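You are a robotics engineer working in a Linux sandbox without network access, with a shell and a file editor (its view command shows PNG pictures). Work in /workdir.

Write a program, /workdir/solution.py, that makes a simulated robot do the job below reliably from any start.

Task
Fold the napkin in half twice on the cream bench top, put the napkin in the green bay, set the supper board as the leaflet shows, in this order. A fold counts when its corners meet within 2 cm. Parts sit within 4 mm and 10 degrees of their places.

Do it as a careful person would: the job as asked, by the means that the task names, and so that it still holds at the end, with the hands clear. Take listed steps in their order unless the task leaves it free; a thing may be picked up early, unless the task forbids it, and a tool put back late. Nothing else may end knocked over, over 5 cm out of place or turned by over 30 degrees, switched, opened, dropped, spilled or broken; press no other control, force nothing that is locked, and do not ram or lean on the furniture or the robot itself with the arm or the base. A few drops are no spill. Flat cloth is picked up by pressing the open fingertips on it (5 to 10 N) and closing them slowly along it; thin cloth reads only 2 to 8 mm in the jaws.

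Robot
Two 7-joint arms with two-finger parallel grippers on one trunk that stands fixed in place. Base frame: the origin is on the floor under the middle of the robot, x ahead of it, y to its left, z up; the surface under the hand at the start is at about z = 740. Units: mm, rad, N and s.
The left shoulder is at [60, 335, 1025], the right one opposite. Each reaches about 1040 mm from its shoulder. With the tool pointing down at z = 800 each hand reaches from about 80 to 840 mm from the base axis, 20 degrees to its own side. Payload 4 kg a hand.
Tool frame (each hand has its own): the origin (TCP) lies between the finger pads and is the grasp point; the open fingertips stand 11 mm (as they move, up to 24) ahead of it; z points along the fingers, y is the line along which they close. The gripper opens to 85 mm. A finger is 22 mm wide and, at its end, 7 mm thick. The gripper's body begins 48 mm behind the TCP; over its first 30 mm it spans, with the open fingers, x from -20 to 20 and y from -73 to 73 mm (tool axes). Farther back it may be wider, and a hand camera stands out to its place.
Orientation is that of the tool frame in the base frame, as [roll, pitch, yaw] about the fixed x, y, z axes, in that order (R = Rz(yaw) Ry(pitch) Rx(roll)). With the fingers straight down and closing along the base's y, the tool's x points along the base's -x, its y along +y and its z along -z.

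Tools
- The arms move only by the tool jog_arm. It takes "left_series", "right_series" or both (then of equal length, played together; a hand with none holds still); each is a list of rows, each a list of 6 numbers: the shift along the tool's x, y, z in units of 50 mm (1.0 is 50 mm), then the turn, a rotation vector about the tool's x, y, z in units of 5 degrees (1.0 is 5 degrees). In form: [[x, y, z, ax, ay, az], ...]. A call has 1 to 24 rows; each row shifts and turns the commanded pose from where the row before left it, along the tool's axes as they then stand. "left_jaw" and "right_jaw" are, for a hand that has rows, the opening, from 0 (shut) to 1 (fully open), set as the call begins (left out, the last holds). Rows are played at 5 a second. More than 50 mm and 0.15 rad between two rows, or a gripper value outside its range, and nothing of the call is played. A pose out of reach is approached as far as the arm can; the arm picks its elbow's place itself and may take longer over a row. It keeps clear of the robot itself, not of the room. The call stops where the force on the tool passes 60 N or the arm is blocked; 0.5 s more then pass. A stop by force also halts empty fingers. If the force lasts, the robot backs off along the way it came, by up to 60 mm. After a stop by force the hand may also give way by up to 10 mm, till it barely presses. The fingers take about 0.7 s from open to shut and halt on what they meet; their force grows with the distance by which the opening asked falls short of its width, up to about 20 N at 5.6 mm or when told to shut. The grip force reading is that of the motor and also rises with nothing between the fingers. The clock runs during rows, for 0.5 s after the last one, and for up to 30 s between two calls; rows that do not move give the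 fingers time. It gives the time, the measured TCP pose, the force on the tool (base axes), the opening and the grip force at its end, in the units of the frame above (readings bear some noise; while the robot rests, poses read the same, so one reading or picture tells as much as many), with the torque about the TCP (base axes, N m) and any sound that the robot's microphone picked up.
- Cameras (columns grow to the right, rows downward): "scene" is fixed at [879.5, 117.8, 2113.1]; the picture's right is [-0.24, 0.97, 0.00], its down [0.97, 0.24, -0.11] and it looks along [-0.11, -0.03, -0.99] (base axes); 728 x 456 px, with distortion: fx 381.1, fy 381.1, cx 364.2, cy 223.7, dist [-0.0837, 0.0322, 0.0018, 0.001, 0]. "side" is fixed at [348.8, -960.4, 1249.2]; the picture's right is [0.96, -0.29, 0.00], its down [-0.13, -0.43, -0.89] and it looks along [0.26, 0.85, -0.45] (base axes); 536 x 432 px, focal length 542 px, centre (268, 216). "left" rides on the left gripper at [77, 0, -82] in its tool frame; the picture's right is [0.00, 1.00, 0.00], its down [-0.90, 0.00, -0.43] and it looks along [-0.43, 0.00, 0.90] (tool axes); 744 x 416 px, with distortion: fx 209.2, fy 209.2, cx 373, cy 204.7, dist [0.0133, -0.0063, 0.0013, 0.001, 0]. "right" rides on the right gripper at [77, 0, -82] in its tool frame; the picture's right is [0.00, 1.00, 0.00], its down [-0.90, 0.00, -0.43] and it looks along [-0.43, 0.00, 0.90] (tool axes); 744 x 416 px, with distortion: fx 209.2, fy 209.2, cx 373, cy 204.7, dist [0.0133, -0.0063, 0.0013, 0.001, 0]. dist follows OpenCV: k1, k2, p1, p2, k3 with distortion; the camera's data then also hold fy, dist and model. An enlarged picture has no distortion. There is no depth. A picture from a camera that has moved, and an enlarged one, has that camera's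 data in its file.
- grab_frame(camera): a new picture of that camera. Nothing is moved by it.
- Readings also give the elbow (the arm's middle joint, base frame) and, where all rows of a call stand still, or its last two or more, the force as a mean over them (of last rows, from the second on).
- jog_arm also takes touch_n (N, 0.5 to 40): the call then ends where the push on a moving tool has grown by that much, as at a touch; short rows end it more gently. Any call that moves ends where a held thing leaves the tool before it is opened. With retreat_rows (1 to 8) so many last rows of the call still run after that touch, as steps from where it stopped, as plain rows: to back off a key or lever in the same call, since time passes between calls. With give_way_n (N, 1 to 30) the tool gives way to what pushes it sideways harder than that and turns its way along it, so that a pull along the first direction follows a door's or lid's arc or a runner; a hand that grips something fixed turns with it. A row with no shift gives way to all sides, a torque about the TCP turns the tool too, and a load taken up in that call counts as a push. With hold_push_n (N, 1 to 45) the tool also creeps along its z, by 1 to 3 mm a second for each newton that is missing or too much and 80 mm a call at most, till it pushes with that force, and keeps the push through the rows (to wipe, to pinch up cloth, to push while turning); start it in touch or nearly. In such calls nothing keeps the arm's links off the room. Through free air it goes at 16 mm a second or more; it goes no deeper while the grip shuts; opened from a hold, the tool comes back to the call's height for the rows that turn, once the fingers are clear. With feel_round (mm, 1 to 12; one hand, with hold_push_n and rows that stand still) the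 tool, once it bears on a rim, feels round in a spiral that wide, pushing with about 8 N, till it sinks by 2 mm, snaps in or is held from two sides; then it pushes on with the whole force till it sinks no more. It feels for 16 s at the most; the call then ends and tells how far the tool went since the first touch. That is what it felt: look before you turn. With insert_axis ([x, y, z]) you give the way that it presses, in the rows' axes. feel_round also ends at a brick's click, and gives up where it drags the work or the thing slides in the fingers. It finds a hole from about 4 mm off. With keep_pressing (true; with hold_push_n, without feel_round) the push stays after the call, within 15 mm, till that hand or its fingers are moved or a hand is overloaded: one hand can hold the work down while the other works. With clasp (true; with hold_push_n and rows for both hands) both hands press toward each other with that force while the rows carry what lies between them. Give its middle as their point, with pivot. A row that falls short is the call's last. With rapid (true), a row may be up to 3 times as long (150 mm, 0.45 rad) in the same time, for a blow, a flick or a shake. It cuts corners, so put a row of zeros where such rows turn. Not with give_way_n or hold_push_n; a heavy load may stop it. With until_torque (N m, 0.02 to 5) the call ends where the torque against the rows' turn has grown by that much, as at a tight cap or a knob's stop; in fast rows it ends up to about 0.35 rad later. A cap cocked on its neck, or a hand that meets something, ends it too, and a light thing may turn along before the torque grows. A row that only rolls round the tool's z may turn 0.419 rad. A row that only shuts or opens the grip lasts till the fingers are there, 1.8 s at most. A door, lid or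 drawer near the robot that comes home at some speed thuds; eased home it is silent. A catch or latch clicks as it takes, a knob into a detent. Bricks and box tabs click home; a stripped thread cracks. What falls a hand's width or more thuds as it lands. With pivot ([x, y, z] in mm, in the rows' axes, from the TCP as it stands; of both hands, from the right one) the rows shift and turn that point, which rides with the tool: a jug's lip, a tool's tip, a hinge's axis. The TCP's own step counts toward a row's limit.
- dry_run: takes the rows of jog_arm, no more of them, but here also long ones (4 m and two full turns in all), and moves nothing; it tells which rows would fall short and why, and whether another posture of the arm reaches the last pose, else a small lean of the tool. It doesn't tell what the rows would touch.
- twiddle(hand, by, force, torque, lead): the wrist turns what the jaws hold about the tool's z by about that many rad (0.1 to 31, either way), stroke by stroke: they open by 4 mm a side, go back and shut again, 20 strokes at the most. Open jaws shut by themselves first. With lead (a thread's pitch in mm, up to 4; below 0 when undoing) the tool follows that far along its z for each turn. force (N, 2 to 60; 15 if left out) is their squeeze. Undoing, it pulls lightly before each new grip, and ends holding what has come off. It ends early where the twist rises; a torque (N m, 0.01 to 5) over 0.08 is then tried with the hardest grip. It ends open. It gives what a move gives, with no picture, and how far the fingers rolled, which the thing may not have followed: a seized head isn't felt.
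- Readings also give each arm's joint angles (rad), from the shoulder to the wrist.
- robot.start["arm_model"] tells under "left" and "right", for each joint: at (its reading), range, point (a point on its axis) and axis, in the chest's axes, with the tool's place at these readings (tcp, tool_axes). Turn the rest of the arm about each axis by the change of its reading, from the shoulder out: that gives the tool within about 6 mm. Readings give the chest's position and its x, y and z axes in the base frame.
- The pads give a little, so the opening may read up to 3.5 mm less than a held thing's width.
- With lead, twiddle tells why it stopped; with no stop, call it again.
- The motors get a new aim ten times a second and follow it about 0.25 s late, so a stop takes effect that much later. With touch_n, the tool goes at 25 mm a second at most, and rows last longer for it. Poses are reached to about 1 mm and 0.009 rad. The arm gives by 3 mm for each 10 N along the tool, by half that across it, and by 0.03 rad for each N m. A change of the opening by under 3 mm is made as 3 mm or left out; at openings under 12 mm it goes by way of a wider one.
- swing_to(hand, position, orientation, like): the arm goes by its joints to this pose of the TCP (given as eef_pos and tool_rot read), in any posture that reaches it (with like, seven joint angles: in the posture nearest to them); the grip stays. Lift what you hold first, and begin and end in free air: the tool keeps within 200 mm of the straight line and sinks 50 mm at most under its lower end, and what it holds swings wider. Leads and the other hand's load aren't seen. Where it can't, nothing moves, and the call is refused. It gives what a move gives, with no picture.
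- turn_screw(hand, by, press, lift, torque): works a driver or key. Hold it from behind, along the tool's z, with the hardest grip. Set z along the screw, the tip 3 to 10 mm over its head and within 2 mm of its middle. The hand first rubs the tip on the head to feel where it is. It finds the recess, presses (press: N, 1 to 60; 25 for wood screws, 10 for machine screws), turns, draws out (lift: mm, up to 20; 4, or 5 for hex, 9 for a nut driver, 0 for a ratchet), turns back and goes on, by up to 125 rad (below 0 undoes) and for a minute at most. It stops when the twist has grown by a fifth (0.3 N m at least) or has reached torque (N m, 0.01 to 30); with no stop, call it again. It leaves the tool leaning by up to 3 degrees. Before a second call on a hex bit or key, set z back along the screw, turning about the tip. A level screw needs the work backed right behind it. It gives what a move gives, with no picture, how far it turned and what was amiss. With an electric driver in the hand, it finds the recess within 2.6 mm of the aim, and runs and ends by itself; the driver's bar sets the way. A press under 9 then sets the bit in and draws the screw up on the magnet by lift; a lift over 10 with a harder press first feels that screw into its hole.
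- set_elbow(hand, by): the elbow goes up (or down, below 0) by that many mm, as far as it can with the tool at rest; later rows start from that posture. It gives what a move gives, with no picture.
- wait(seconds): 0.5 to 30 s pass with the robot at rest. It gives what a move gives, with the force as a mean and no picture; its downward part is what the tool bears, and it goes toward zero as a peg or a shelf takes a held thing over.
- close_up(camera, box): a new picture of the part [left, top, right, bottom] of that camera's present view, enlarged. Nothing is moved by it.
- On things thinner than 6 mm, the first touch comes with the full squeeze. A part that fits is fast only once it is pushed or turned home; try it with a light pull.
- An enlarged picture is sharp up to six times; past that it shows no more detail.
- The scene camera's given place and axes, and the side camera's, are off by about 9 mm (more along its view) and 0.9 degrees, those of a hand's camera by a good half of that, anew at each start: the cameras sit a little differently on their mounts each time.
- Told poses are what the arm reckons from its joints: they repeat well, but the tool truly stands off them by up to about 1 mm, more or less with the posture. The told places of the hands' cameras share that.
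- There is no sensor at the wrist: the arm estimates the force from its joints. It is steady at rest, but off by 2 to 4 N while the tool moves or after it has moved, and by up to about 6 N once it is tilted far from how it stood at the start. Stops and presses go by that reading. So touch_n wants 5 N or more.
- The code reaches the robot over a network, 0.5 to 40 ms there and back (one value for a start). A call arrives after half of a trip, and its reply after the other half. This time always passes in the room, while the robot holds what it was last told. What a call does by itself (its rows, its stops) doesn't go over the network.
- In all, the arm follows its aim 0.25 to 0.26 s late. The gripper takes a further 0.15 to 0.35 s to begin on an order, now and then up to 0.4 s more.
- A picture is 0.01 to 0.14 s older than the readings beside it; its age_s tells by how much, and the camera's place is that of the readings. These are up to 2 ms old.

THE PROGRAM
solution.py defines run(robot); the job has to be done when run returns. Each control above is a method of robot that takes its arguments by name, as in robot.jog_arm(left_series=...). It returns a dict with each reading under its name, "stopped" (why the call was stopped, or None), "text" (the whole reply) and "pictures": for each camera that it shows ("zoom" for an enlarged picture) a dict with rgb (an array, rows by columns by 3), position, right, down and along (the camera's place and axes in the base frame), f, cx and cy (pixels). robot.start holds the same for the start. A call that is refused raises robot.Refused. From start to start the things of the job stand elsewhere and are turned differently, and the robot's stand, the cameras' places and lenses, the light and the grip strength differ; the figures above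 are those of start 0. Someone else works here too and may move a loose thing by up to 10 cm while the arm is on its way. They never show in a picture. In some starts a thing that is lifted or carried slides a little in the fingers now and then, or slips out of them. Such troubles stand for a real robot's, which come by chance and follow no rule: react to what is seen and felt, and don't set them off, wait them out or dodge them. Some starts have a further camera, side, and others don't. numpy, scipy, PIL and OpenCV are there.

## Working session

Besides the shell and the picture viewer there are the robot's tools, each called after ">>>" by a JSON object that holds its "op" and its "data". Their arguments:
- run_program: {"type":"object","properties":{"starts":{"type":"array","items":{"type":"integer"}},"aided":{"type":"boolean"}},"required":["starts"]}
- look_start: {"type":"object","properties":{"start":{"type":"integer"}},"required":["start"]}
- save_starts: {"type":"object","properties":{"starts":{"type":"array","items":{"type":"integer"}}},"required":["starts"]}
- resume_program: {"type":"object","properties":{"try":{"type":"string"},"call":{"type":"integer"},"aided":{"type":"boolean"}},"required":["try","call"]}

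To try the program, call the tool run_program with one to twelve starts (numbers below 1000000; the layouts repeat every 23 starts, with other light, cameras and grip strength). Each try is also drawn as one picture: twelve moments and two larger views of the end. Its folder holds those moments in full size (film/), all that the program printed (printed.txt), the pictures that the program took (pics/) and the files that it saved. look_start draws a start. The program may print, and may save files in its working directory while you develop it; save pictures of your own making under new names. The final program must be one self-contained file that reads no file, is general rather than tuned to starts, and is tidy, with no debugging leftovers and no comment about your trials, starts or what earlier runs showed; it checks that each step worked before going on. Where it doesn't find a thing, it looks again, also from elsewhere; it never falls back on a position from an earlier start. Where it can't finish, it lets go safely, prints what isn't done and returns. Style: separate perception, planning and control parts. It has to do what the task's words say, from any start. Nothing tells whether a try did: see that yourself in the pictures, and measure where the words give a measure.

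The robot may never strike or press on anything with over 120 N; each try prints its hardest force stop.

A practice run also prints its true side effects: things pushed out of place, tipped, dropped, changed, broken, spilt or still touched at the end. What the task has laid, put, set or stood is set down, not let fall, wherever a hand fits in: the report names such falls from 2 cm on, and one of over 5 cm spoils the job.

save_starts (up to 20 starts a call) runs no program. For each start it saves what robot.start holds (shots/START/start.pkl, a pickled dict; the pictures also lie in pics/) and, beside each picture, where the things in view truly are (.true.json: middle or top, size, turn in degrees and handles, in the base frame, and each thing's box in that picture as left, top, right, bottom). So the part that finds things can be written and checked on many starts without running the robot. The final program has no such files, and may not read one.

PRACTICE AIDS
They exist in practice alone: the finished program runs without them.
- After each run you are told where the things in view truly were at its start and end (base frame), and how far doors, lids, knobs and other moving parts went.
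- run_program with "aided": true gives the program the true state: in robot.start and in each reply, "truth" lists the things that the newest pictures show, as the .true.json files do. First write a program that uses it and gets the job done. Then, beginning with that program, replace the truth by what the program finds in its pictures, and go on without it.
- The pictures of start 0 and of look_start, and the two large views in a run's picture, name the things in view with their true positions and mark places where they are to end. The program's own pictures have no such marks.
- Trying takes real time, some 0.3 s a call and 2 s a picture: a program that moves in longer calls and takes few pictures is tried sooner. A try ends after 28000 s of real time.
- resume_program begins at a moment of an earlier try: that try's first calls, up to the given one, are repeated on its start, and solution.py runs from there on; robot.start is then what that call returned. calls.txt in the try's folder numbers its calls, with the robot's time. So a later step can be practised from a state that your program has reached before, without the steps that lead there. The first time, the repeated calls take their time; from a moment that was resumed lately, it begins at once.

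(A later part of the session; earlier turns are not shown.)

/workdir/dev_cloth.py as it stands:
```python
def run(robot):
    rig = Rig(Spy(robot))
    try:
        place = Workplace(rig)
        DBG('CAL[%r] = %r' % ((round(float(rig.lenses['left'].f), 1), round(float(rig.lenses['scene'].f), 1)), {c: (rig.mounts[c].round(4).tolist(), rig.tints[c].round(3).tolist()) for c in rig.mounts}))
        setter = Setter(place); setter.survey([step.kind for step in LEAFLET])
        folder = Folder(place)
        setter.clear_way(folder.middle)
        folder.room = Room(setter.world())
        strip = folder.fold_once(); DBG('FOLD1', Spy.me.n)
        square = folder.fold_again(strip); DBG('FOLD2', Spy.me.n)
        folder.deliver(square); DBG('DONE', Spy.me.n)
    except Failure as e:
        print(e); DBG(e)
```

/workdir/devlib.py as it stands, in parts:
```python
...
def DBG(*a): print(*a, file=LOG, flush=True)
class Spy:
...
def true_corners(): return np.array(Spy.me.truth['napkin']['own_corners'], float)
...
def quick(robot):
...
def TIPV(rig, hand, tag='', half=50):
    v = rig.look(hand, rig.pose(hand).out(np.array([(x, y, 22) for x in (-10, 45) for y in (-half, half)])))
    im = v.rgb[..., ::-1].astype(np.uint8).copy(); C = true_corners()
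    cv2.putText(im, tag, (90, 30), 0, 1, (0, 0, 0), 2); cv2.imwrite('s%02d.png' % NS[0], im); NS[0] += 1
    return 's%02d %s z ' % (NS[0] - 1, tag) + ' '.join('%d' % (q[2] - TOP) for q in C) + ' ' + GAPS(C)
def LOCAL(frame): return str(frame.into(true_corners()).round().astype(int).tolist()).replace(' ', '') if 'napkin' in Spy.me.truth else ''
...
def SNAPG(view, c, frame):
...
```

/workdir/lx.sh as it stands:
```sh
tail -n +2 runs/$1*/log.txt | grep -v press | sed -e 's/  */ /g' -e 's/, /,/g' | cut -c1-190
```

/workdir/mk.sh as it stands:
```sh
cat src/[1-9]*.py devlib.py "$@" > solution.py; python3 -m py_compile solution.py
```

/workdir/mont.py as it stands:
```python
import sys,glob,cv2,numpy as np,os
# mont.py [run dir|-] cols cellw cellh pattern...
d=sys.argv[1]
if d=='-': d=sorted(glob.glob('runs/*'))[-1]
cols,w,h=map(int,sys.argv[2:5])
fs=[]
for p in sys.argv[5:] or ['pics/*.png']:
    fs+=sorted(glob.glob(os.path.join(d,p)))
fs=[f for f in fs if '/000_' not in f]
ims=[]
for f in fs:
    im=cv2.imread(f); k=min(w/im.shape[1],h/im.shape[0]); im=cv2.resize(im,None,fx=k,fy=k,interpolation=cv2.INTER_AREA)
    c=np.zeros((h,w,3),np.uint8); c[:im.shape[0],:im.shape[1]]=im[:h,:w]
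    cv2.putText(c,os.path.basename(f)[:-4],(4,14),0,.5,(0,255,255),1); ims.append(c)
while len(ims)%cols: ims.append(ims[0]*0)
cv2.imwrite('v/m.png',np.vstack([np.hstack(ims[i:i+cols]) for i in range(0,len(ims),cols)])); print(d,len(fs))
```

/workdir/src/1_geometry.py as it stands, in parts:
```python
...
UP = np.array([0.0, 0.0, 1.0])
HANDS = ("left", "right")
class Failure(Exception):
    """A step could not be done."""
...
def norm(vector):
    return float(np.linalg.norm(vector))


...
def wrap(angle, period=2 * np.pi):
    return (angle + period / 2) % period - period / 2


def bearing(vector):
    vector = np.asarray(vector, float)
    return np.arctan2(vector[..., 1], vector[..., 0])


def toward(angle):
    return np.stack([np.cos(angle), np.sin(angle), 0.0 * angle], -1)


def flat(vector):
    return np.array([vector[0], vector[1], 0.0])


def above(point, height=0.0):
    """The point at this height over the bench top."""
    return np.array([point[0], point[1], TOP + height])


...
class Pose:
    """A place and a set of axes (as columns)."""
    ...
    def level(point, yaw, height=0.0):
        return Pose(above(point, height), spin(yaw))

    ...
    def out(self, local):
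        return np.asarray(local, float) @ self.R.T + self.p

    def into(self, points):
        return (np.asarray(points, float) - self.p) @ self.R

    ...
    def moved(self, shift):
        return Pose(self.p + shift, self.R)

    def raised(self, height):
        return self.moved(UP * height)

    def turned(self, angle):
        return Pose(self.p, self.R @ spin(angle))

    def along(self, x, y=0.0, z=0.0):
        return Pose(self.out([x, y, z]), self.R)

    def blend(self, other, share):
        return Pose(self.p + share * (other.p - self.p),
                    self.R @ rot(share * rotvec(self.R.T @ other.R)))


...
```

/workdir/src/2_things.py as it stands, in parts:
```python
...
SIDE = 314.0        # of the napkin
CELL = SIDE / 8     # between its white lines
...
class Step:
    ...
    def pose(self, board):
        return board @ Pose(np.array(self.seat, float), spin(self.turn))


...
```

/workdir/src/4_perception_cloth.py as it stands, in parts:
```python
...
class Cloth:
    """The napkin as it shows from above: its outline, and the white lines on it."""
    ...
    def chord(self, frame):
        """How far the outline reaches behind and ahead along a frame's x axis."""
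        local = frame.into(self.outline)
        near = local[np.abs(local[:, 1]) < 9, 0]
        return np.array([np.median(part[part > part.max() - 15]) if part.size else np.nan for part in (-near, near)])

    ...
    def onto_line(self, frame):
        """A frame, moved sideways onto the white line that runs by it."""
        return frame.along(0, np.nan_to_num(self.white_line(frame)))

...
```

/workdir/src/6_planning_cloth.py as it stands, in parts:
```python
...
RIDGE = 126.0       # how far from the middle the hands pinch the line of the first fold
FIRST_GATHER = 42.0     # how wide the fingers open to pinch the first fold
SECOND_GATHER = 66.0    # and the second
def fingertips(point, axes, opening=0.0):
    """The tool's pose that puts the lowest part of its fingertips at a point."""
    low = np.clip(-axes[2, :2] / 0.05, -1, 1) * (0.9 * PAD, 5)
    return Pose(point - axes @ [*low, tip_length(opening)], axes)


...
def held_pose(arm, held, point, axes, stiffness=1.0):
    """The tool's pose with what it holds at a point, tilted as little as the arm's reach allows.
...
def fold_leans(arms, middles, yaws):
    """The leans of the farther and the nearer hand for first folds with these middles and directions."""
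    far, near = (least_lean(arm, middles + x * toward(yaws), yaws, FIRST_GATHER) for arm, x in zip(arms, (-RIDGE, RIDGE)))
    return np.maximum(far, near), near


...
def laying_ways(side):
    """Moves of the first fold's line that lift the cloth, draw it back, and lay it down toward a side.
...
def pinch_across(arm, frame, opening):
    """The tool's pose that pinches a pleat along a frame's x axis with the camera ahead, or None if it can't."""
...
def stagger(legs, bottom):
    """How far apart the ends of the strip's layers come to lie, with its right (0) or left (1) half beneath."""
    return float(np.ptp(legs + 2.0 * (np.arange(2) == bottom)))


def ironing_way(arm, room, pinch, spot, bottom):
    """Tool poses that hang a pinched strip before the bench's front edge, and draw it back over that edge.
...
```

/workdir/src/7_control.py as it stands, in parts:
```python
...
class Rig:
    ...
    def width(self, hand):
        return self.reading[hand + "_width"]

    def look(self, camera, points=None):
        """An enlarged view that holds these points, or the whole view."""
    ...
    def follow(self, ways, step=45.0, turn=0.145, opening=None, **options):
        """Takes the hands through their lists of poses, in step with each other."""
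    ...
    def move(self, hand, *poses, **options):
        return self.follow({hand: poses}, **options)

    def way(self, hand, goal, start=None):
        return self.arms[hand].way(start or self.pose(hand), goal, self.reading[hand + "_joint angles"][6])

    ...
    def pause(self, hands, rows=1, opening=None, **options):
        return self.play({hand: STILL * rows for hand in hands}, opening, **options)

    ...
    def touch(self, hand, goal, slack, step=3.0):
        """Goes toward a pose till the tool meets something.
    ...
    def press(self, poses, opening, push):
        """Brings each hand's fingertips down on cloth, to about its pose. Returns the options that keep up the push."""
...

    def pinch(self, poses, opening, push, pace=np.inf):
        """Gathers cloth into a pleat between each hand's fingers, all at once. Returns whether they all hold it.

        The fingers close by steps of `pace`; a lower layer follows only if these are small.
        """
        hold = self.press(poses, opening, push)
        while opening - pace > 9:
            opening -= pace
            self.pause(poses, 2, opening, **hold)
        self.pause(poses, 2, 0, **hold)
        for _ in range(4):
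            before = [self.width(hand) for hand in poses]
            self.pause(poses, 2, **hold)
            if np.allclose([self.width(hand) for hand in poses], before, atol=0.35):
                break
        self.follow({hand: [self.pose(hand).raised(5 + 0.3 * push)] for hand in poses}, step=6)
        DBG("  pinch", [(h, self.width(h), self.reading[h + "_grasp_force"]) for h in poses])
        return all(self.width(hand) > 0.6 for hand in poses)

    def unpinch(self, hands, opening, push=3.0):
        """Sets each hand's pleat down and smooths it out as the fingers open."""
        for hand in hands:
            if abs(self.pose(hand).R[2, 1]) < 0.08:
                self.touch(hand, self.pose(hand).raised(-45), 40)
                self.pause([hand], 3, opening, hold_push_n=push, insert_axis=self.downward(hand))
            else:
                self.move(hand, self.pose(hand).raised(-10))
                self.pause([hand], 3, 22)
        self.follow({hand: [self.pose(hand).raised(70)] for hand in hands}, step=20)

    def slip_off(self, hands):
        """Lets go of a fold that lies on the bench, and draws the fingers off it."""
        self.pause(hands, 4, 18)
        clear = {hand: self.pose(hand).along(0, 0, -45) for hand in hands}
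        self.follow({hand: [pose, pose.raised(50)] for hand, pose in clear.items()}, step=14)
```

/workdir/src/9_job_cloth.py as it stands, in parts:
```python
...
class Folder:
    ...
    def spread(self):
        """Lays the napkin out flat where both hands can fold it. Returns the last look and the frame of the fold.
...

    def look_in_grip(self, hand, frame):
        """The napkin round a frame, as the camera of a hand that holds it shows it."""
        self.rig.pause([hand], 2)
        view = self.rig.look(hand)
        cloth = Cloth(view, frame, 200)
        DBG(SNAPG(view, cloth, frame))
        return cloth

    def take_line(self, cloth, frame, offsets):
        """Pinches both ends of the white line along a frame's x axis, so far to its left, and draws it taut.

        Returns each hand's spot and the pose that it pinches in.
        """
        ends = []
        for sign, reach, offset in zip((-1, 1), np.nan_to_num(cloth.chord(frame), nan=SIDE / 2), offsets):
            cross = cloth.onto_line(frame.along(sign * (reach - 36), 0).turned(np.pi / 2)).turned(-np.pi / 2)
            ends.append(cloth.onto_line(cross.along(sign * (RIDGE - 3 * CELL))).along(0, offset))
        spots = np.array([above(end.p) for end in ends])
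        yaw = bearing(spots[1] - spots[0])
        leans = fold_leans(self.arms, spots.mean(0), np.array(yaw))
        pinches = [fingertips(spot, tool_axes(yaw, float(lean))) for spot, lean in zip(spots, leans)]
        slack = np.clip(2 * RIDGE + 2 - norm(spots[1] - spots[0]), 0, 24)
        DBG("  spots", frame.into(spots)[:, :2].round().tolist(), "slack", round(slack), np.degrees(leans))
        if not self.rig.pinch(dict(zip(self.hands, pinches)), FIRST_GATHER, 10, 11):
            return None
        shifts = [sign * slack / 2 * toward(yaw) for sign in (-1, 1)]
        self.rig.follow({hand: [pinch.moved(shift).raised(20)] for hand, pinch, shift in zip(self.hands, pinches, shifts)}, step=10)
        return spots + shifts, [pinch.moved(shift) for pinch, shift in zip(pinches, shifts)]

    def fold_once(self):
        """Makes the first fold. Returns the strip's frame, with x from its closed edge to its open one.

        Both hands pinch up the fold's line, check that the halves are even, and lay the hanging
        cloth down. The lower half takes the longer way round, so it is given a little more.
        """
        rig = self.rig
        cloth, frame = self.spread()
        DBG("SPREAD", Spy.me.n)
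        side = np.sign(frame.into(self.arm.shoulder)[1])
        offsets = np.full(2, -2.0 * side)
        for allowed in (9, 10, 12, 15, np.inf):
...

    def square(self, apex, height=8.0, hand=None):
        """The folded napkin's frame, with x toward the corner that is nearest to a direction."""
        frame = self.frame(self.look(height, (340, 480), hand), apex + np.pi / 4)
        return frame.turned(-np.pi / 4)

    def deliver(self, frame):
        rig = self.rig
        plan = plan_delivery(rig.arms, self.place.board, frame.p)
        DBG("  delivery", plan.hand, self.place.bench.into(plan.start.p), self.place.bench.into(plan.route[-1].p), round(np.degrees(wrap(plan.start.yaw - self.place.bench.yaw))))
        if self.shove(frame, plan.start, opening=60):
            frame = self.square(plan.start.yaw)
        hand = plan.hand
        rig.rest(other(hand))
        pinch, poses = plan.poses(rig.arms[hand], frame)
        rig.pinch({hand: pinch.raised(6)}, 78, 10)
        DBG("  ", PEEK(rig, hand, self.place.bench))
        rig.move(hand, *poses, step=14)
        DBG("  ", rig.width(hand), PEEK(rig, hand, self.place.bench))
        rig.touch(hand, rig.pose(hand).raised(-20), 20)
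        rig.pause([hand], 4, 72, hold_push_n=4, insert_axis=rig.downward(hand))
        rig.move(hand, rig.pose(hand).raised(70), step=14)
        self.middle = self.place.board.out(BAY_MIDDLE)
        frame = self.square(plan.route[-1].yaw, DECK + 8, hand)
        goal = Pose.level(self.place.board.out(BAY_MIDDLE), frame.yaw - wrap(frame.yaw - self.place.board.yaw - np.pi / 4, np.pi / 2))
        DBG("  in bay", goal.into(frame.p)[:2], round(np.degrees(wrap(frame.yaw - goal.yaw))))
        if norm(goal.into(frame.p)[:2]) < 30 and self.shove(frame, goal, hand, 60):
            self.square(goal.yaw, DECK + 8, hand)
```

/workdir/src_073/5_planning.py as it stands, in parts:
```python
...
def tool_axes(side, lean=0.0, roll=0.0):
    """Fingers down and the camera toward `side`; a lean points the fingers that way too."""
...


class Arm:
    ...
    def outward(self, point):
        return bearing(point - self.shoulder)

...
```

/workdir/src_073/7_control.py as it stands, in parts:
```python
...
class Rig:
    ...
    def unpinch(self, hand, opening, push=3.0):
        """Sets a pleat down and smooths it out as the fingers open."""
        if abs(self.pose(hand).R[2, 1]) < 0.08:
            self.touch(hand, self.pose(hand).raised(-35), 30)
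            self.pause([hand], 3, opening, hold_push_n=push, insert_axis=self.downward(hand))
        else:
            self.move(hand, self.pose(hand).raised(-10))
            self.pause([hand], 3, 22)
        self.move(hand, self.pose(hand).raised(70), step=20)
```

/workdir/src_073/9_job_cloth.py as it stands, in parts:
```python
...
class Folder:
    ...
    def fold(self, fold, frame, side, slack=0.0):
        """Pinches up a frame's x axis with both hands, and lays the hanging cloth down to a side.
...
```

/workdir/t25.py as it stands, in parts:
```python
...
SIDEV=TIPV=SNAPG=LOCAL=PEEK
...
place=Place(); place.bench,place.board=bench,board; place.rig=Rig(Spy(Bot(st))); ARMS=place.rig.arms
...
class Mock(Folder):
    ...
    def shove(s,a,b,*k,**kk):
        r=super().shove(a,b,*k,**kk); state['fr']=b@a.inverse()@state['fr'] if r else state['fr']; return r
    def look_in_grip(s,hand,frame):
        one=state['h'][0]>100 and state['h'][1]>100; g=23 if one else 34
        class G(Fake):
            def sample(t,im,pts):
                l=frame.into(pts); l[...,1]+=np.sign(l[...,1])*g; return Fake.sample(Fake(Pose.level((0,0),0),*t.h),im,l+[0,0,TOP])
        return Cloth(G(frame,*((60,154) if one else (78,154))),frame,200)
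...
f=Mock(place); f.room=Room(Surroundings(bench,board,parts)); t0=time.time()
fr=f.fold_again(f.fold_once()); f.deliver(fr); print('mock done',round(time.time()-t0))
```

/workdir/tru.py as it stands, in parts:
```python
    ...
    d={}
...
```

```bash
cd /workdir; sh lx.sh 075 | grep -v -e '^g0' -e '^o0'; python3 mont.py runs 4 375 230 '075*/s*.png' '075*/g*.png' '075*/o0[1-4].png'
```

```text
TRY 20 66 12 12
down 66.7 3.1 [[59,-158,-2],[44,-161,-4],[54,154,-4],[58,156,4]]
gath 17.2 4.7 [[68,-128,-3],[52,-139,-4],[62,134,-4],[64,131,6]]
shut 5.5 13.5 [[70,-128,-3],[52,-140,-4],[62,134,-4],[66,122,7]]
lift 2.1 6.0 [[71,-127,-3],[52,-140,-4],[63,134,-4],[68,120,3]]
open 68.8 0.1 [[68,-144,-3],[48,-157,-4],[61,153,-4],[65,145,7]]
TRY 20 66 12 12
down 67.6 3.0 [[67,-147,-3],[46,-160,-4],[54,150,-4],[58,142,7]]
gath 16.1 3.4 [[72,-120,-4],[52,-134,-4],[63,127,-4],[67,120,5]]
shut 2.8 19.5 [[72,-116,-4],[52,-132,-4],[66,119,-4],[69,113,5]]
lift 2.8 19.8 [[70,-118,-4],[50,-134,-4],[68,107,-4],[71,100,5]]
open 69.9 0.0 [[62,-153,-4],[40,-167,-4],[65,139,-4],[66,135,6]]
TRY 0 66 12 12
down 67.2 4.4 [[86,-146,-4],[64,-160,-4],[78,148,-4],[79,144,6]]
gath 16.8 1.6 [[84,-125,-3],[62,-139,-4],[72,133,-4],[75,129,5]]
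shut 9.2 19.9 [[83,-123,-3],[61,-138,-4],[74,130,-4],[76,125,4]]
lift 8.7 20.1 [[84,-125,-4],[62,-139,-4],[74,125,-4],[74,119,6]]
open 69.2 0.1 [[86,-143,-4],[65,-159,-4],[73,149,-4],[74,144,6]]
TRY 0 78 12 12
down 79.6 4.8 [[88,-139,-4],[67,-154,-4],[72,153,-4],[74,149,6]]
gath 16.1 3.1 [[89,-113,-4],[67,-127,-4],[71,129,-4],[72,124,7]]
shut 2.3 19.7 [[85,-111,-3],[66,-126,-4],[66,122,-4],[64,115,7]]
lift 2.3 20.1 [[87,-110,-2],[68,-127,-4],[61,117,-4],[61,104,5]]
open 84.9 0.1 [[90,-144,-3],[71,-160,-4],[64,155,-4],[65,144,4]]
runs 16
```

View /workdir/v/m.png

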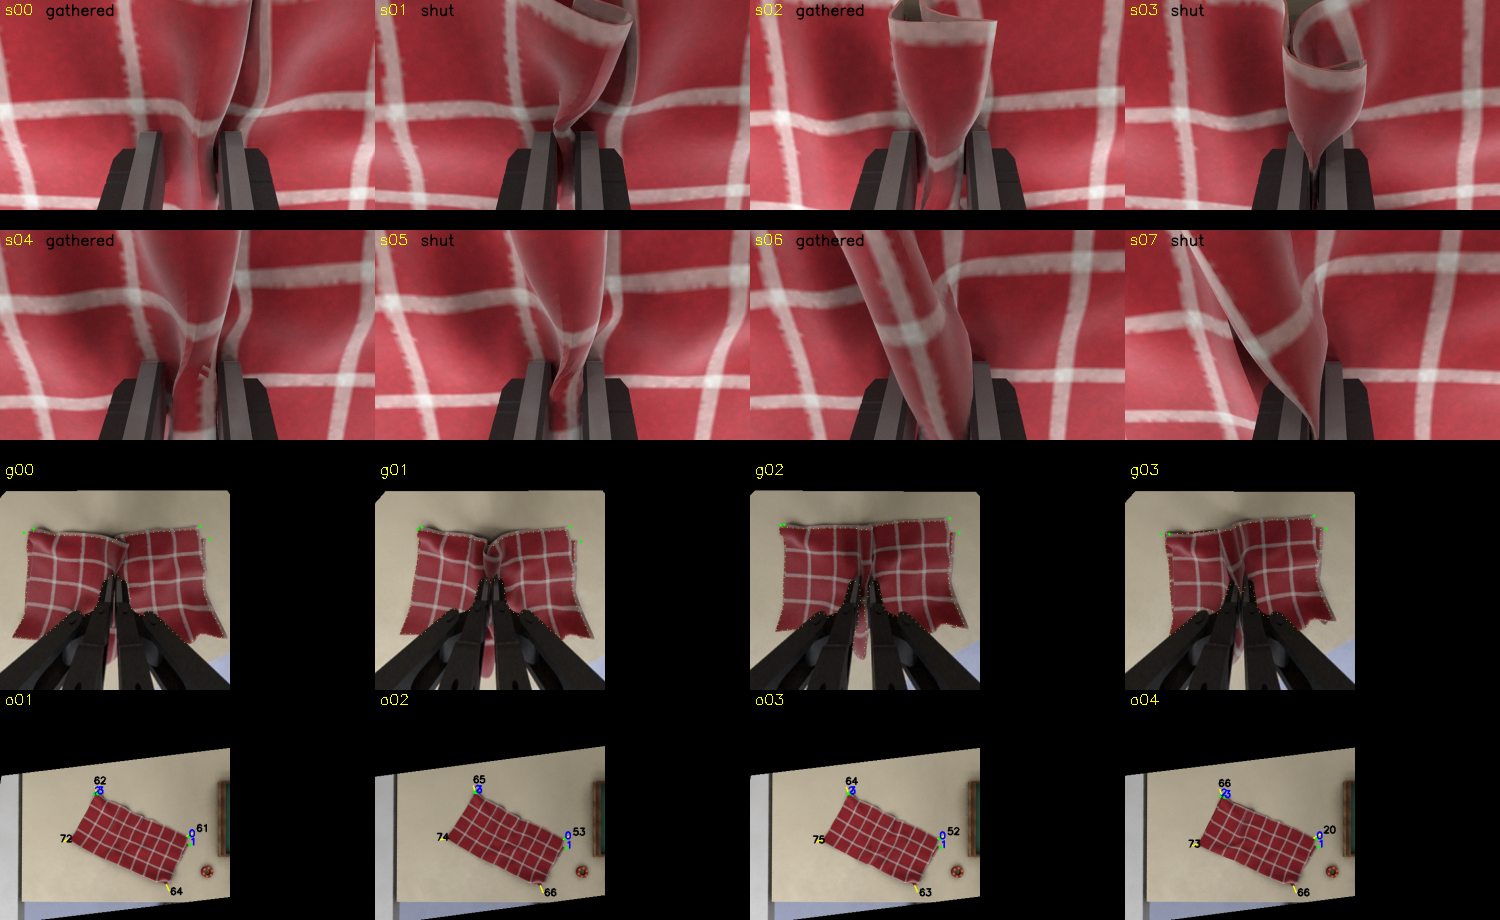

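```bash
cd /workdir
cat > e76.py <<'E'
def stretch(f, frame):
    rig = f.rig; yaw = frame.yaw + wrap(f.arms[0].outward(frame.p) - frame.yaw, np.pi) // np.pi * 0
    yaw = min((frame.yaw + np.pi / 2, frame.yaw - np.pi / 2), key=lambda a: abs(wrap(a - f.arms[0].outward(frame.p))))
    mid = above(frame.out([25, 0, 0])); spots = [mid + s * 122 * toward(yaw) for s in (-1, 1)]
    leans = fold_leans(f.arms, mid, np.array(yaw))
    P = {h: fingertips(p, tool_axes(yaw, float(l)), 64).raised(4) for h, p, l in zip(f.hands, spots, leans)}
    hold = rig.press(P, 64, 5)
    rig.follow({h: [rig.pose(h).moved(s * 20 * toward(yaw))] for h, s in zip(f.hands, (-1, 1))}, step=4, **hold)
    rig.follow({h: [rig.pose(h).raised(70)] for h in HANDS})
def run(robot):
    rig, f = quick(robot); C = true_corners(); cloth = f.look(5, (420, 540)); hand = f.hand
    frame = f.frame(cloth, bearing(C.mean(0) - cloth.middle), np.pi / 2)
    for X, OPEN, PUSH, PACE, LAST, RISE, SHUT in TRIES:
        marks = [f.cloth.onto_line(frame.along(x)).p for x in (-45, 55)]
        line = Pose.level(marks[0] + (X + 45) / 100 * (marks[1] - marks[0]), bearing(marks[1] - marks[0]), 5)
        pinch = pinch_across(f.arm, line, OPEN); P = {hand: pinch}
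        def W(t): DBG(t, rig.width(hand), rig.reading[hand + '_grasp_force'], round(rig.pose(hand).p[2] - pinch.p[2], 1), LOCAL(line))
        DBG('TRY', X, OPEN, PUSH, PACE, LAST, RISE, SHUT); hold = rig.press(P, OPEN, PUSH); W('down')
        for o in np.linspace(OPEN, LAST, int(round((OPEN - LAST) / PACE)) + 1)[1:]: rig.pause(P, 2, o, **hold)
        TIPV(rig, hand, 'gathered'); W('gath')
        rig.move(hand, rig.pose(hand).raised(0.3 * PUSH + RISE), step=5); rig.pause(P, 3, SHUT); rig.pause(P, 2); TIPV(rig, hand, 'shut'); W('shut')
        rig.move(hand, pinch.raised(55), step=10); f.look_in_grip(hand, line); W('lift')
        rig.move(hand, pinch.raised(15), step=10); rig.touch(hand, pinch.raised(-10), 30); rig.pause(P, 3, **hold)
        for o in range(14, OPEN + 14, 14): rig.pause(P, 1, o, **hold)
        rig.move(hand, pinch.raised(70), step=15); frame = f.frame(f.look(5, (420, 540)), frame.yaw); W('open')
        stretch(f, frame); frame = f.frame(f.look(5, (420, 540)), frame.yaw); W('taut')
TRIES = [(20, 66, 12, 12, 16, 3, 0), (20, 66, 8, 12, 13, 2, 0), (10, 72, 8, 12, 22, 3, 0)]
E
sh mk.sh e76.py
```

```text
(no output)
```

>>> {"op": "resume_program", "data": {"try": "074_start0", "call": 161, "aided": true}}

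```text
start 0: the program ran to its end; ended at 511 s after 137 calls; force stops 0; side effects: none; picture: runs/076_start0/film.png
truly, at the start (base frame, mm): napkin middle [689.0, 391.0, 754.0], its own corners [[719.0, 417.0, 740.0], [767.0, 352.0, 741.0], [667.0, 270.0, 744.0], [620.0, 516.0, 741.0]], 35% lying open; cream bench top top [840.0, 130.0, 740.0], turned -90.0 degrees; green bay top [730.0, 60.0, 752.0], turned -90.0 degrees; milk bottle middle [681.0, -400.0, 786.0], turned -165.0 degrees; candle holder middle [556.0, 103.0, 757.0], turned 154.0 degrees; clementine middle [570.0, 15.0, 760.0], turned -110.0 degrees; mince pie middle [563.0, -109.0, 751.0], turned -1.0 degrees; mince pie middle [565.0, -211.0, 751.0], turned -168.0 degrees; candle middle [641.0, -319.0, 766.0], turned 61.0 degrees; candle ring middle [579.0, 197.0, 744.0], turned -71.0 degrees; carrot middle [768.0, -303.0, 749.0], turned 20.0 degrees; candle rest middle [555.0, -290.0, 748.0], turned -90.0 degrees; supper board middle [730.0, -40.0, 753.0], turned -90.0 degrees
truly, at the end (base frame, mm): napkin middle [670.0, 398.0, 744.0], its own corners [[691.0, 232.0, 742.0], [673.0, 237.0, 741.0], [801.0, 489.0, 741.0], [804.0, 503.0, 745.0]], 49% lying open; cream bench top top [840.0, 130.0, 740.0], turned -90.0 degrees; green bay top [730.0, 60.0, 752.0], turned -90.0 degrees; milk bottle middle [681.0, -400.0, 786.0], turned -165.0 degrees; candle holder middle [556.0, 103.0, 757.0], turned 154.0 degrees; clementine middle [570.0, 15.0, 760.0], turned -110.0 degrees; mince pie middle [563.0, -109.0, 751.0], turned -1.0 degrees; mince pie middle [565.0, -211.0, 751.0], turned -168.0 degrees; candle middle [641.0, -319.0, 766.0], turned 61.0 degrees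; candle ring middle [579.0, 197.0, 744.0], turned -71.0 degrees; carrot middle [768.0, -303.0, 749.0], turned 20.0 degrees
```

```bash
cd /workdir; sh lx.sh 076 | grep -v -e '^g0' -e '^o0'; python3 mont.py runs 6 250 200 '076*/s*.png' '076*/g*.png' '076*/o0[1-6].png'
```

```text
TRY 20 66 12 12 16 3 0
down 67.6 3.8 -5.9 [[58,-158,-2],[43,-161,-4],[54,154,-4],[59,156,3]]
gath 14.5 2.4 1.5 [[64,-131,-1],[50,-138,-4],[58,131,-4],[60,131,7]]
shut 2.3 19.6 1.7 [[65,-126,-1],[50,-138,-4],[58,127,-4],[61,127,7]]
lift 2.3 19.9 52.5 [[69,-103,-3],[52,-118,-4],[60,108,-4],[63,107,4]]
open 70.8 0.1 308.9 [[69,-118,-4],[51,-122,-4],[59,130,-4],[58,134,6]]
taut 63.7 0.0 309.1 [[68,-137,-3],[51,-140,-4],[59,149,-4],[60,151,1]]
TRY 20 66 8 12 13 2 0
down 66.0 3.3 -5.2 [[62,-142,-3],[46,-145,-4],[57,144,-4],[59,146,0]]
gath 10.8 1.6 1.6 [[68,-115,-3],[51,-119,-4],[64,117,-4],[66,117,3]]
shut 3.7 4.7 1.8 [[69,-116,-3],[52,-120,-4],[65,113,-4],[65,114,3]]
lift 3.7 4.4 54.2 [[68,-98,-3],[51,-101,-4],[70,85,-4],[72,86,-1]]
open 70.4 0.1 310.1 [[65,-140,-3],[47,-138,-4],[65,134,-4],[66,137,1]]
taut 64.9 0.0 308.1 [[64,-159,-3],[46,-158,-4],[63,150,-4],[63,154,1]]
TRY 10 72 8 12 22 3 0
down 72.9 1.8 -7.5 [[68,-157,-3],[51,-155,-4],[71,153,-4],[71,156,1]]
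gath 21.6 1.1 1.5 [[73,-132,-3],[56,-132,-4],[75,127,-3],[76,130,2]]
shut 9.2 19.6 1.7 [[72,-124,-4],[54,-127,-4],[78,117,-3],[76,120,2]]
lift 8.7 19.4 53.3 [[76,-105,-4],[59,-109,-4],[80,90,-4],[80,93,0]]
open 84.9 0.1 308.8 [[86,-138,-4],[67,-140,-4],[79,106,-4],[76,118,-1]]
taut 63.9 0.1 309.2 [[84,-157,-3],[66,-160,-4],[78,123,-4],[75,137,0]]
runs 15
```

View /workdir/v/m.png

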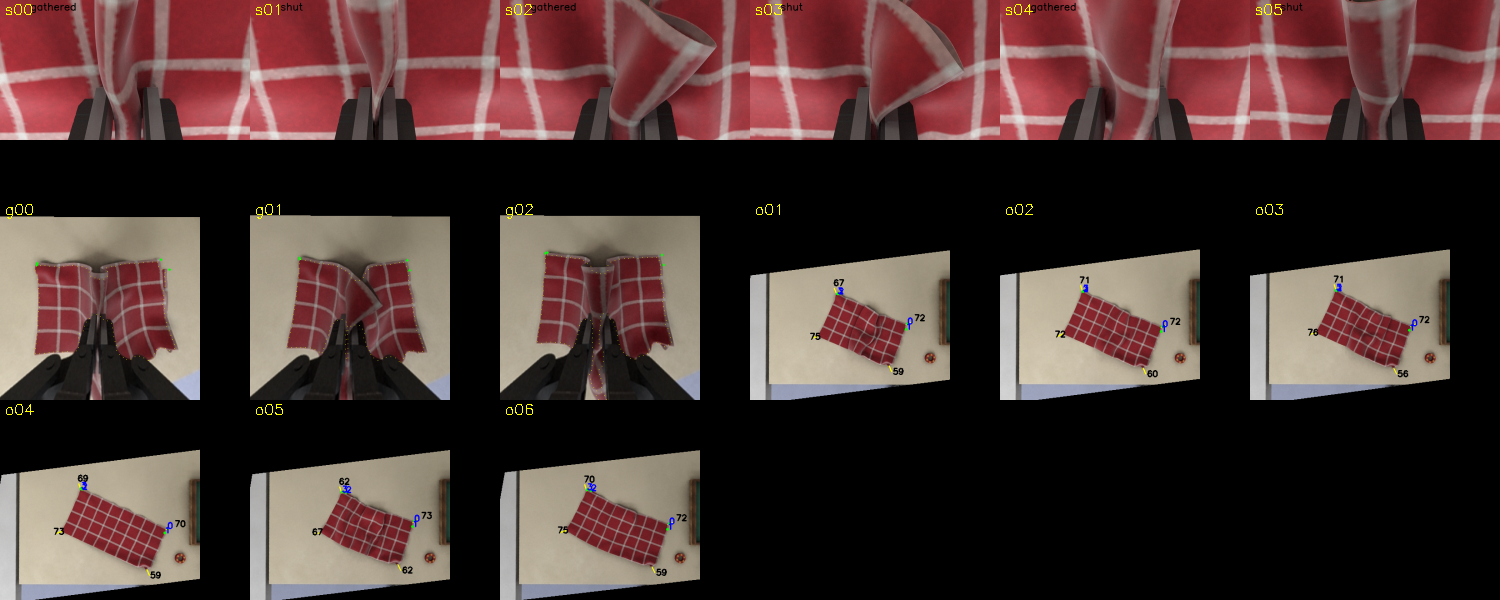

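```bash
cd /workdir
cat > ed.py <<'E'
def sub(path, old, new, count=1):
    s=open(path).read(); assert old in s, (path, old[:50]); open(path,'w').write(s.replace(old,new,count))
def cut(path, a, b, new):
    s=open(path).read(); i=s.index(a); j=s.index(b,i) if b else len(s); open(path,'w').write(s[:i]+new+s[j:])
G,T,V,VC,P,PC,C,JB,JC=('src/'+n+'.py' for n in '1_geometry 2_things 3_perception 4_perception_cloth 5_planning 6_planning_cloth 7_control 8_job_board 9_job_cloth'.split())
E
python3 - <<'E'
from ed import *
cut(C, "    def pinch(self", "    def unpinch", '''    def pinch(self, poses, opening, push):
        """Closes each hand's fingers along the cloth that they press on. Returns whether they all hold it."""
        hold = self.press(poses, opening, push)
        self.pause(poses, 2, 0, **hold)
        for _ in range(4):
            before = [self.width(hand) for hand in poses]
            self.pause(poses, 2, **hold)
            if np.allclose([self.width(hand) for hand in poses], before, atol=0.35):
                break
        self.follow({hand: [self.pose(hand).raised(5 + 0.3 * push)] for hand in poses}, step=6)
        DBG("  pinch", [(h, self.width(h), self.reading[h + "_grasp_force"]) for h in poses])
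        return all(self.width(hand) > 0.6 for hand in poses)

    def pleat(self, poses, opening, push=8.0):
        """Gathers an even pleat of all layers between each hand's fingers. Returns whether they all hold it.

        The fingers close by small steps, so that lower layers follow, and stop pressing before they
        shut, so that no layer is squeezed out.
        """
        hold = self.press(poses, opening, push)
        for width in np.linspace(opening, 14, 1 + int(np.ceil((opening - 14) / 13)))[1:]:
            self.pause(poses, 2, width, **hold)
        self.follow({hand: [self.pose(hand).raised(2.5 + 0.3 * push)] for hand in poses}, step=6)
        self.pause(poses, 3, 0)
        self.pause(poses, 2)
        DBG("  pleat", [(h, self.width(h), self.reading[h + "_grasp_force"]) for h in poses])
        return all(self.width(hand) > 0.6 for hand in poses)

''')
sub(C, "self.touch(hand, self.pose(hand).raised(-45), 40)", "self.touch(hand, self.pose(hand).raised(-35), 30)")
cut(JC, "    def look_in_grip", "    def square(self", '''    def look_in_grip(self, hand, frame):
        """The napkin round a frame, as the camera of a hand that holds it shows it."""
        view = self.rig.look(hand)
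        cloth = Cloth(view, frame, 200)
        DBG(SNAPG(view, cloth, frame))
        return cloth

    def take_line(self, cloth, frame, offsets):
        """Pinches both ends of the white line along a frame's x axis, each so far to its left.

        Returns each hand's pleat, with x along the line, and the pose that it pinches in.
        """
        marks = []
        for sign, reach, offset in zip((-1, 1), np.nan_to_num(cloth.chord(frame), nan=SIDE / 2), offsets):
            cross = cloth.onto_line(frame.along(sign * (reach - 36)).turned(np.pi / 2)).turned(-np.pi / 2)
            marks.append(cloth.onto_line(cross.along(sign * (RIDGE - 3 * CELL))).along(0, offset).p)
        yaw = bearing(marks[1] - marks[0])
        leans = fold_leans(self.arms, above(np.mean(marks, 0)), np.array(yaw))
        pinches = [fingertips(above(mark), tool_axes(yaw, float(lean))) for mark, lean in zip(marks, leans)]
        DBG("  spots", frame.into(marks)[:, :2].round().tolist(), np.degrees(leans), LOCAL(Pose.level(np.mean(marks, 0), yaw)))
        held = self.rig.pleat(dict(zip(self.hands, pinches)), FIRST_GATHER)
        return held, [Pose.level(mark, yaw) for mark in marks], pinches

    def fold_once(self):
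        """Makes the first fold. Returns the strip's frame, with x from its closed edge to its open one.

        Both hands pinch up the fold's line, check that the halves are even, draw it taut and lay the
        hanging cloth down. The lower half takes the longer way round, so it is given a little more.
        """
        rig = self.rig
        cloth, frame = self.spread()
        DBG("SPREAD", Spy.me.n)
        side = np.sign(frame.into(self.arm.shoulder)[1])
        offsets = np.full(2, -2.5 * side)
        for allowed in (10, 11, 13, 16, np.inf):
            held, pleats, pinches = self.take_line(cloth, frame, offsets)
            if held:
                views = [self.look_in_grip(hand, pleat.raised(2)) for hand, pleat in zip(self.hands, pleats)]
                legs = [view.legs(pleat.along(x), FIRST_GATHER) for view, pleat, x in zip(views, pleats, (-8, 8))]
                misses = np.nan_to_num(np.diff(legs)[:, 0] - 5 * side)
                DBG("  legs1", side, np.round(legs).tolist(), [v.chord(p.along(x).turned(np.pi / 2)).round().tolist() for v, p, x in zip(views, pleats, (-8, 8))], LOCAL(pleats[0].blend(pleats[1], 0.5)))
                if np.abs(misses).max() < allowed:
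                    break
                offsets = offsets + np.clip(misses / 4, -3, 3)
            rig.unpinch(self.hands, FIRST_GATHER + 6, 5)
            cloth = self.look()
        else:
            raise Failure("the napkin could not be pinched up for its first fold")
        line = pleats[0].blend(pleats[1], 0.5)
        slack = np.clip(2 * RIDGE + 2 - norm(pleats[1].p - pleats[0].p), 0, 24)
        spots = [pleat.along(sign * slack / 2).p for pleat, sign in zip(pleats, (-1, 1))]
        for moves, step in zip(laying_ways(side * line.R[:, 1]), (25, 20, 16)):
            rig.follow({hand: [held_pose(arm, pinch.into(pleat.p), spot + move.p, move.R @ pinch.R, 4) for move in moves]
                        for hand, arm, pleat, spot, pinch in zip(self.hands, self.arms, pleats, spots, pinches)},
                       step=step, turn=0.08)
            rig.pause(HANDS, 2)
            DBG("  at", [rig.width(h) for h in self.hands], SIDEV(rig, above(frame.p + moves[-1].p, 70 if step > 16 else 20), 240), LOCAL(line))
        rig.slip_off(HANDS)
        self.middle = frame.p
        strip = self.frame(self.look(5, (420, 540)), line.yaw - side * np.pi / 2)
        DBG("  after1", LOCAL(line))
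        return strip

    def smooth_strip(self, frame):
        """Presses on both ends of the strip and draws them apart till it lies flat. Returns its frame."""
        for _ in range(3):
            frame = self.frame(self.look(5, (420, 540)), frame.yaw)
            outward = self.arms[0].outward(frame.p)
            line = Pose.level(frame.out([25, 0, 0]), outward + wrap(frame.yaw + np.pi / 2 - outward, np.pi))
            reaches = self.cloth.chord(line)
            DBG("  smooth", reaches, LOCAL(frame))
            if not reaches.sum() < SIDE - 12:
                break
            leans = fold_leans(self.arms, line.p, np.array(line.yaw))
            hold = self.rig.press({hand: fingertips(line.out([x, 0, 4]), tool_axes(line.yaw, float(lean)), 64)
                                   for hand, x, lean in zip(self.hands, (28 - reaches[0], reaches[1] - 28), leans)}, 64, 5)
            shift = (SIDE + 16 - reaches.sum()) / 2 * line.R[:, 0]
            self.rig.follow({hand: [self.rig.pose(hand).moved(sign * shift)] for hand, sign in zip(self.hands, (-1, 1))},
                            step=5, **hold)
            self.rig.follow({hand: [self.rig.pose(hand).raised(70)] for hand in HANDS})
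        return frame

    def take_strip(self, frame, offset):
        """Pinches the strip across its middle. Returns the pleat's frame, the pinch, and how long the legs are.

        The legs are those of the upper and the lower layer, to the right and the left; the lower
        shows only where it is the longer.
        """
        rig, hand, cloth = self.rig, self.hand, self.cloth
        marks = [cloth.onto_line(frame.along(x)).p for x in (-45, 55)]
        line = Pose.level(0.35 * marks[0] + 0.65 * marks[1], bearing(marks[1] - marks[0]), 3).along(0, offset)
        pinch = pinch_across(self.arm, line, SECOND_GATHER)
        DBG("  strip", frame.into(line.p)[:2], round(np.degrees(wrap(line.yaw - frame.yaw))), LOCAL(line))
        if not rig.pleat({hand: pinch}, SECOND_GATHER):
            return line, pinch, np.full((2, 2), np.nan)
        cloth = self.look_in_grip(hand, line)
        upper = cloth.legs(line.along(38, 0, 2), SECOND_GATHER)
        beyond = np.maximum(cloth.chord(line.along(42).turned(np.pi / 2)) - upper, 0)
        lower = upper + np.where(beyond > 3, beyond, np.minimum(5 - beyond[::-1], beyond))
        DBG("  legs2", upper.round(), cloth.chord(line.along(42).turned(np.pi / 2)).round(), LOCAL(line))
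        return line, pinch, np.array([upper, lower])

    def lifts_whole(self, line, pinch):
        """Lifts the pinched strip a little. Returns whether the ends of all its layers have followed."""
        self.rig.move(self.hand, pinch.raised(65), step=12)
        self.rig.pause([self.hand], 2)
        reaches = self.look_in_grip(self.hand, line).chord(line.along(30).turned(np.pi / 2))
        DBG("  lifted", self.rig.width(self.hand), reaches.round(), LOCAL(line))
        return self.rig.width(self.hand) > 0.6 and reaches.sum() < SIDE - SECOND_GATHER - 8

    def fold_again(self, frame):
        """Makes the second fold. Returns the square's frame, with x toward its closed corner."""
        rig, hand, offset = self.rig, self.hand, 0.0
        if pinch_across(self.arm, frame.along(20), SECOND_GATHER) is None:
            outward = self.arm.outward(frame.p)
            goal = Pose.level(frame.p, outward + np.clip(wrap(frame.yaw - outward), -1.6, 1.6), 5)
            self.shove(frame, goal)
            frame = self.frame(self.look(5, (420, 540)), goal.yaw)
        for allowed in (15, 16, 18, 20, 25, np.inf):
            line, pinch, legs = self.take_strip(frame, offset)
            bottom = min((0, 1), key=lambda half: stagger(legs, half))
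            if stagger(legs, bottom) < allowed and self.lifts_whole(line, pinch):
                break
            offset += np.clip(np.nan_to_num(np.diff(legs).mean()) / 5, -3, 3)
            rig.move(hand, pinch.raised(12), step=12)
            rig.unpinch([hand], SECOND_GATHER + 6, 7)
            frame = self.smooth_strip(frame)
        else:
            raise Failure("the napkin could not be pinched up for its second fold")
        poses, yaw = ironing_way(self.arm, self.room, pinch, above(line.p), bottom)
        rig.move(hand, pinch.raised(SIDE / 2), step=25)
        rig.move(hand, *rig.way(hand, poses[0]), step=25, turn=0.12)
        rig.move(hand, poses[1], step=20, turn=0.1)
        rig.pause([hand], 2)
        DBG("  hang", bottom, rig.width(hand), round(norm(rig.pose(hand).p - poses[1].p)), SIDEV(rig, poses[1].p - 50 * UP, 220))
        rig.move(hand, *poses[2:], step=16)
        rig.slip_off([hand])
        self.middle = above(poses[-1].p - SIDE / 5 * self.place.bench.R[:, 0])
        frame = self.square(yaw + (bottom - 0.5) * 1.5 * np.pi)
        DBG("  after2", LOCAL(Pose.level(self.middle, yaw)))
        if self.cloth.share > 0.31:
            raise Failure("the second fold did not close")
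        return frame

''')
E
sed -i 's/g=23 if one else 34/g=(23 if one else 34)+(22 if s.rig.pose(hand).p[2]>TOP+70 else 0)/' t25.py
sed -i 's/^fr=f.fold_again(f.fold_once()); /fr=f.fold_once(); state["h"]=[140,77]; f.smooth_strip(fr); state["h"]=[154,77]; f.look(); fr=f.fold_again(fr); /' t25.py
sh mk.sh dev_cloth.py; python3 t25.py 050_start18 0 2 2>&1 | grep -v -e press | cut -c1-150 | tail -28
```

```text
  corners TTTT [90. 90. 90. 90.] [4. 4. 4. 4.] 0.07
SPREAD 38
  spots [[-126.0, -2.0], [125.0, -2.0]] [12.9  0. ] 
  pleat [('right', 2.1, 0.0), ('left', 2.1, 0.1)]
  legs1 1.0 [[133.0, 133.0], [133.0, 133.0]] [[130.0, 131.0], [130.0, 131.0]] 
  at [2.1, 2.1]  
  at [2.1, 2.1]  
  at [2.1, 2.1]  
  after1 
  smooth [139.5 139.5] 
  smooth [139.5 139.5] 
  smooth [139.5 139.5] 
  strip [20. -0.] 0 
  pleat [('left', 2.1, 0.1)]
  legs2 [122. 122.] [120. 119.] 
  lifted 2.1 [97. 98.] 
  hang 1 2.1 0 
   !! stretch left 736 [-165.3  225.1  117.5]
   !! stretch left 738 [-165.3  225.1  130. ]
  after2 
  delivery right [-110.  215.    0.] [-158. -114.   22.] -115
   !! stretch left 740 [-165.3  225.1  140. ]
   !! stretch left 747 [-110.  215.  250.]
  pinch [('right', 2.1, 0.0)]
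   
   2.1 
  in bay [-201.9 -201.6] 20
mock done 2
```

```bash
cd /workdir; python3 - <<'E'
from ed import *
sub(C, "def pleat(self, poses, opening, push=8.0):", "def pleat(self, poses, opening, snug=14.0, push=8.0):")
sub(C, "np.linspace(opening, 14, 1 + int(np.ceil((opening - 14) / 13)))", "np.linspace(opening, snug, 1 + int(np.ceil((opening - snug) / 14)))")
sub(JC, "rig.pinch({hand: pinch.raised(6)}, 78, 10)", "rig.pleat({hand: pinch.raised(6)}, 78, 22)")
E
sh mk.sh dev_cloth.py; python3 t25.py 050_start18 0 2 2>&1 | tail -2
```

```text
  in bay [-201.9 -201.6] 20
mock done 2
```

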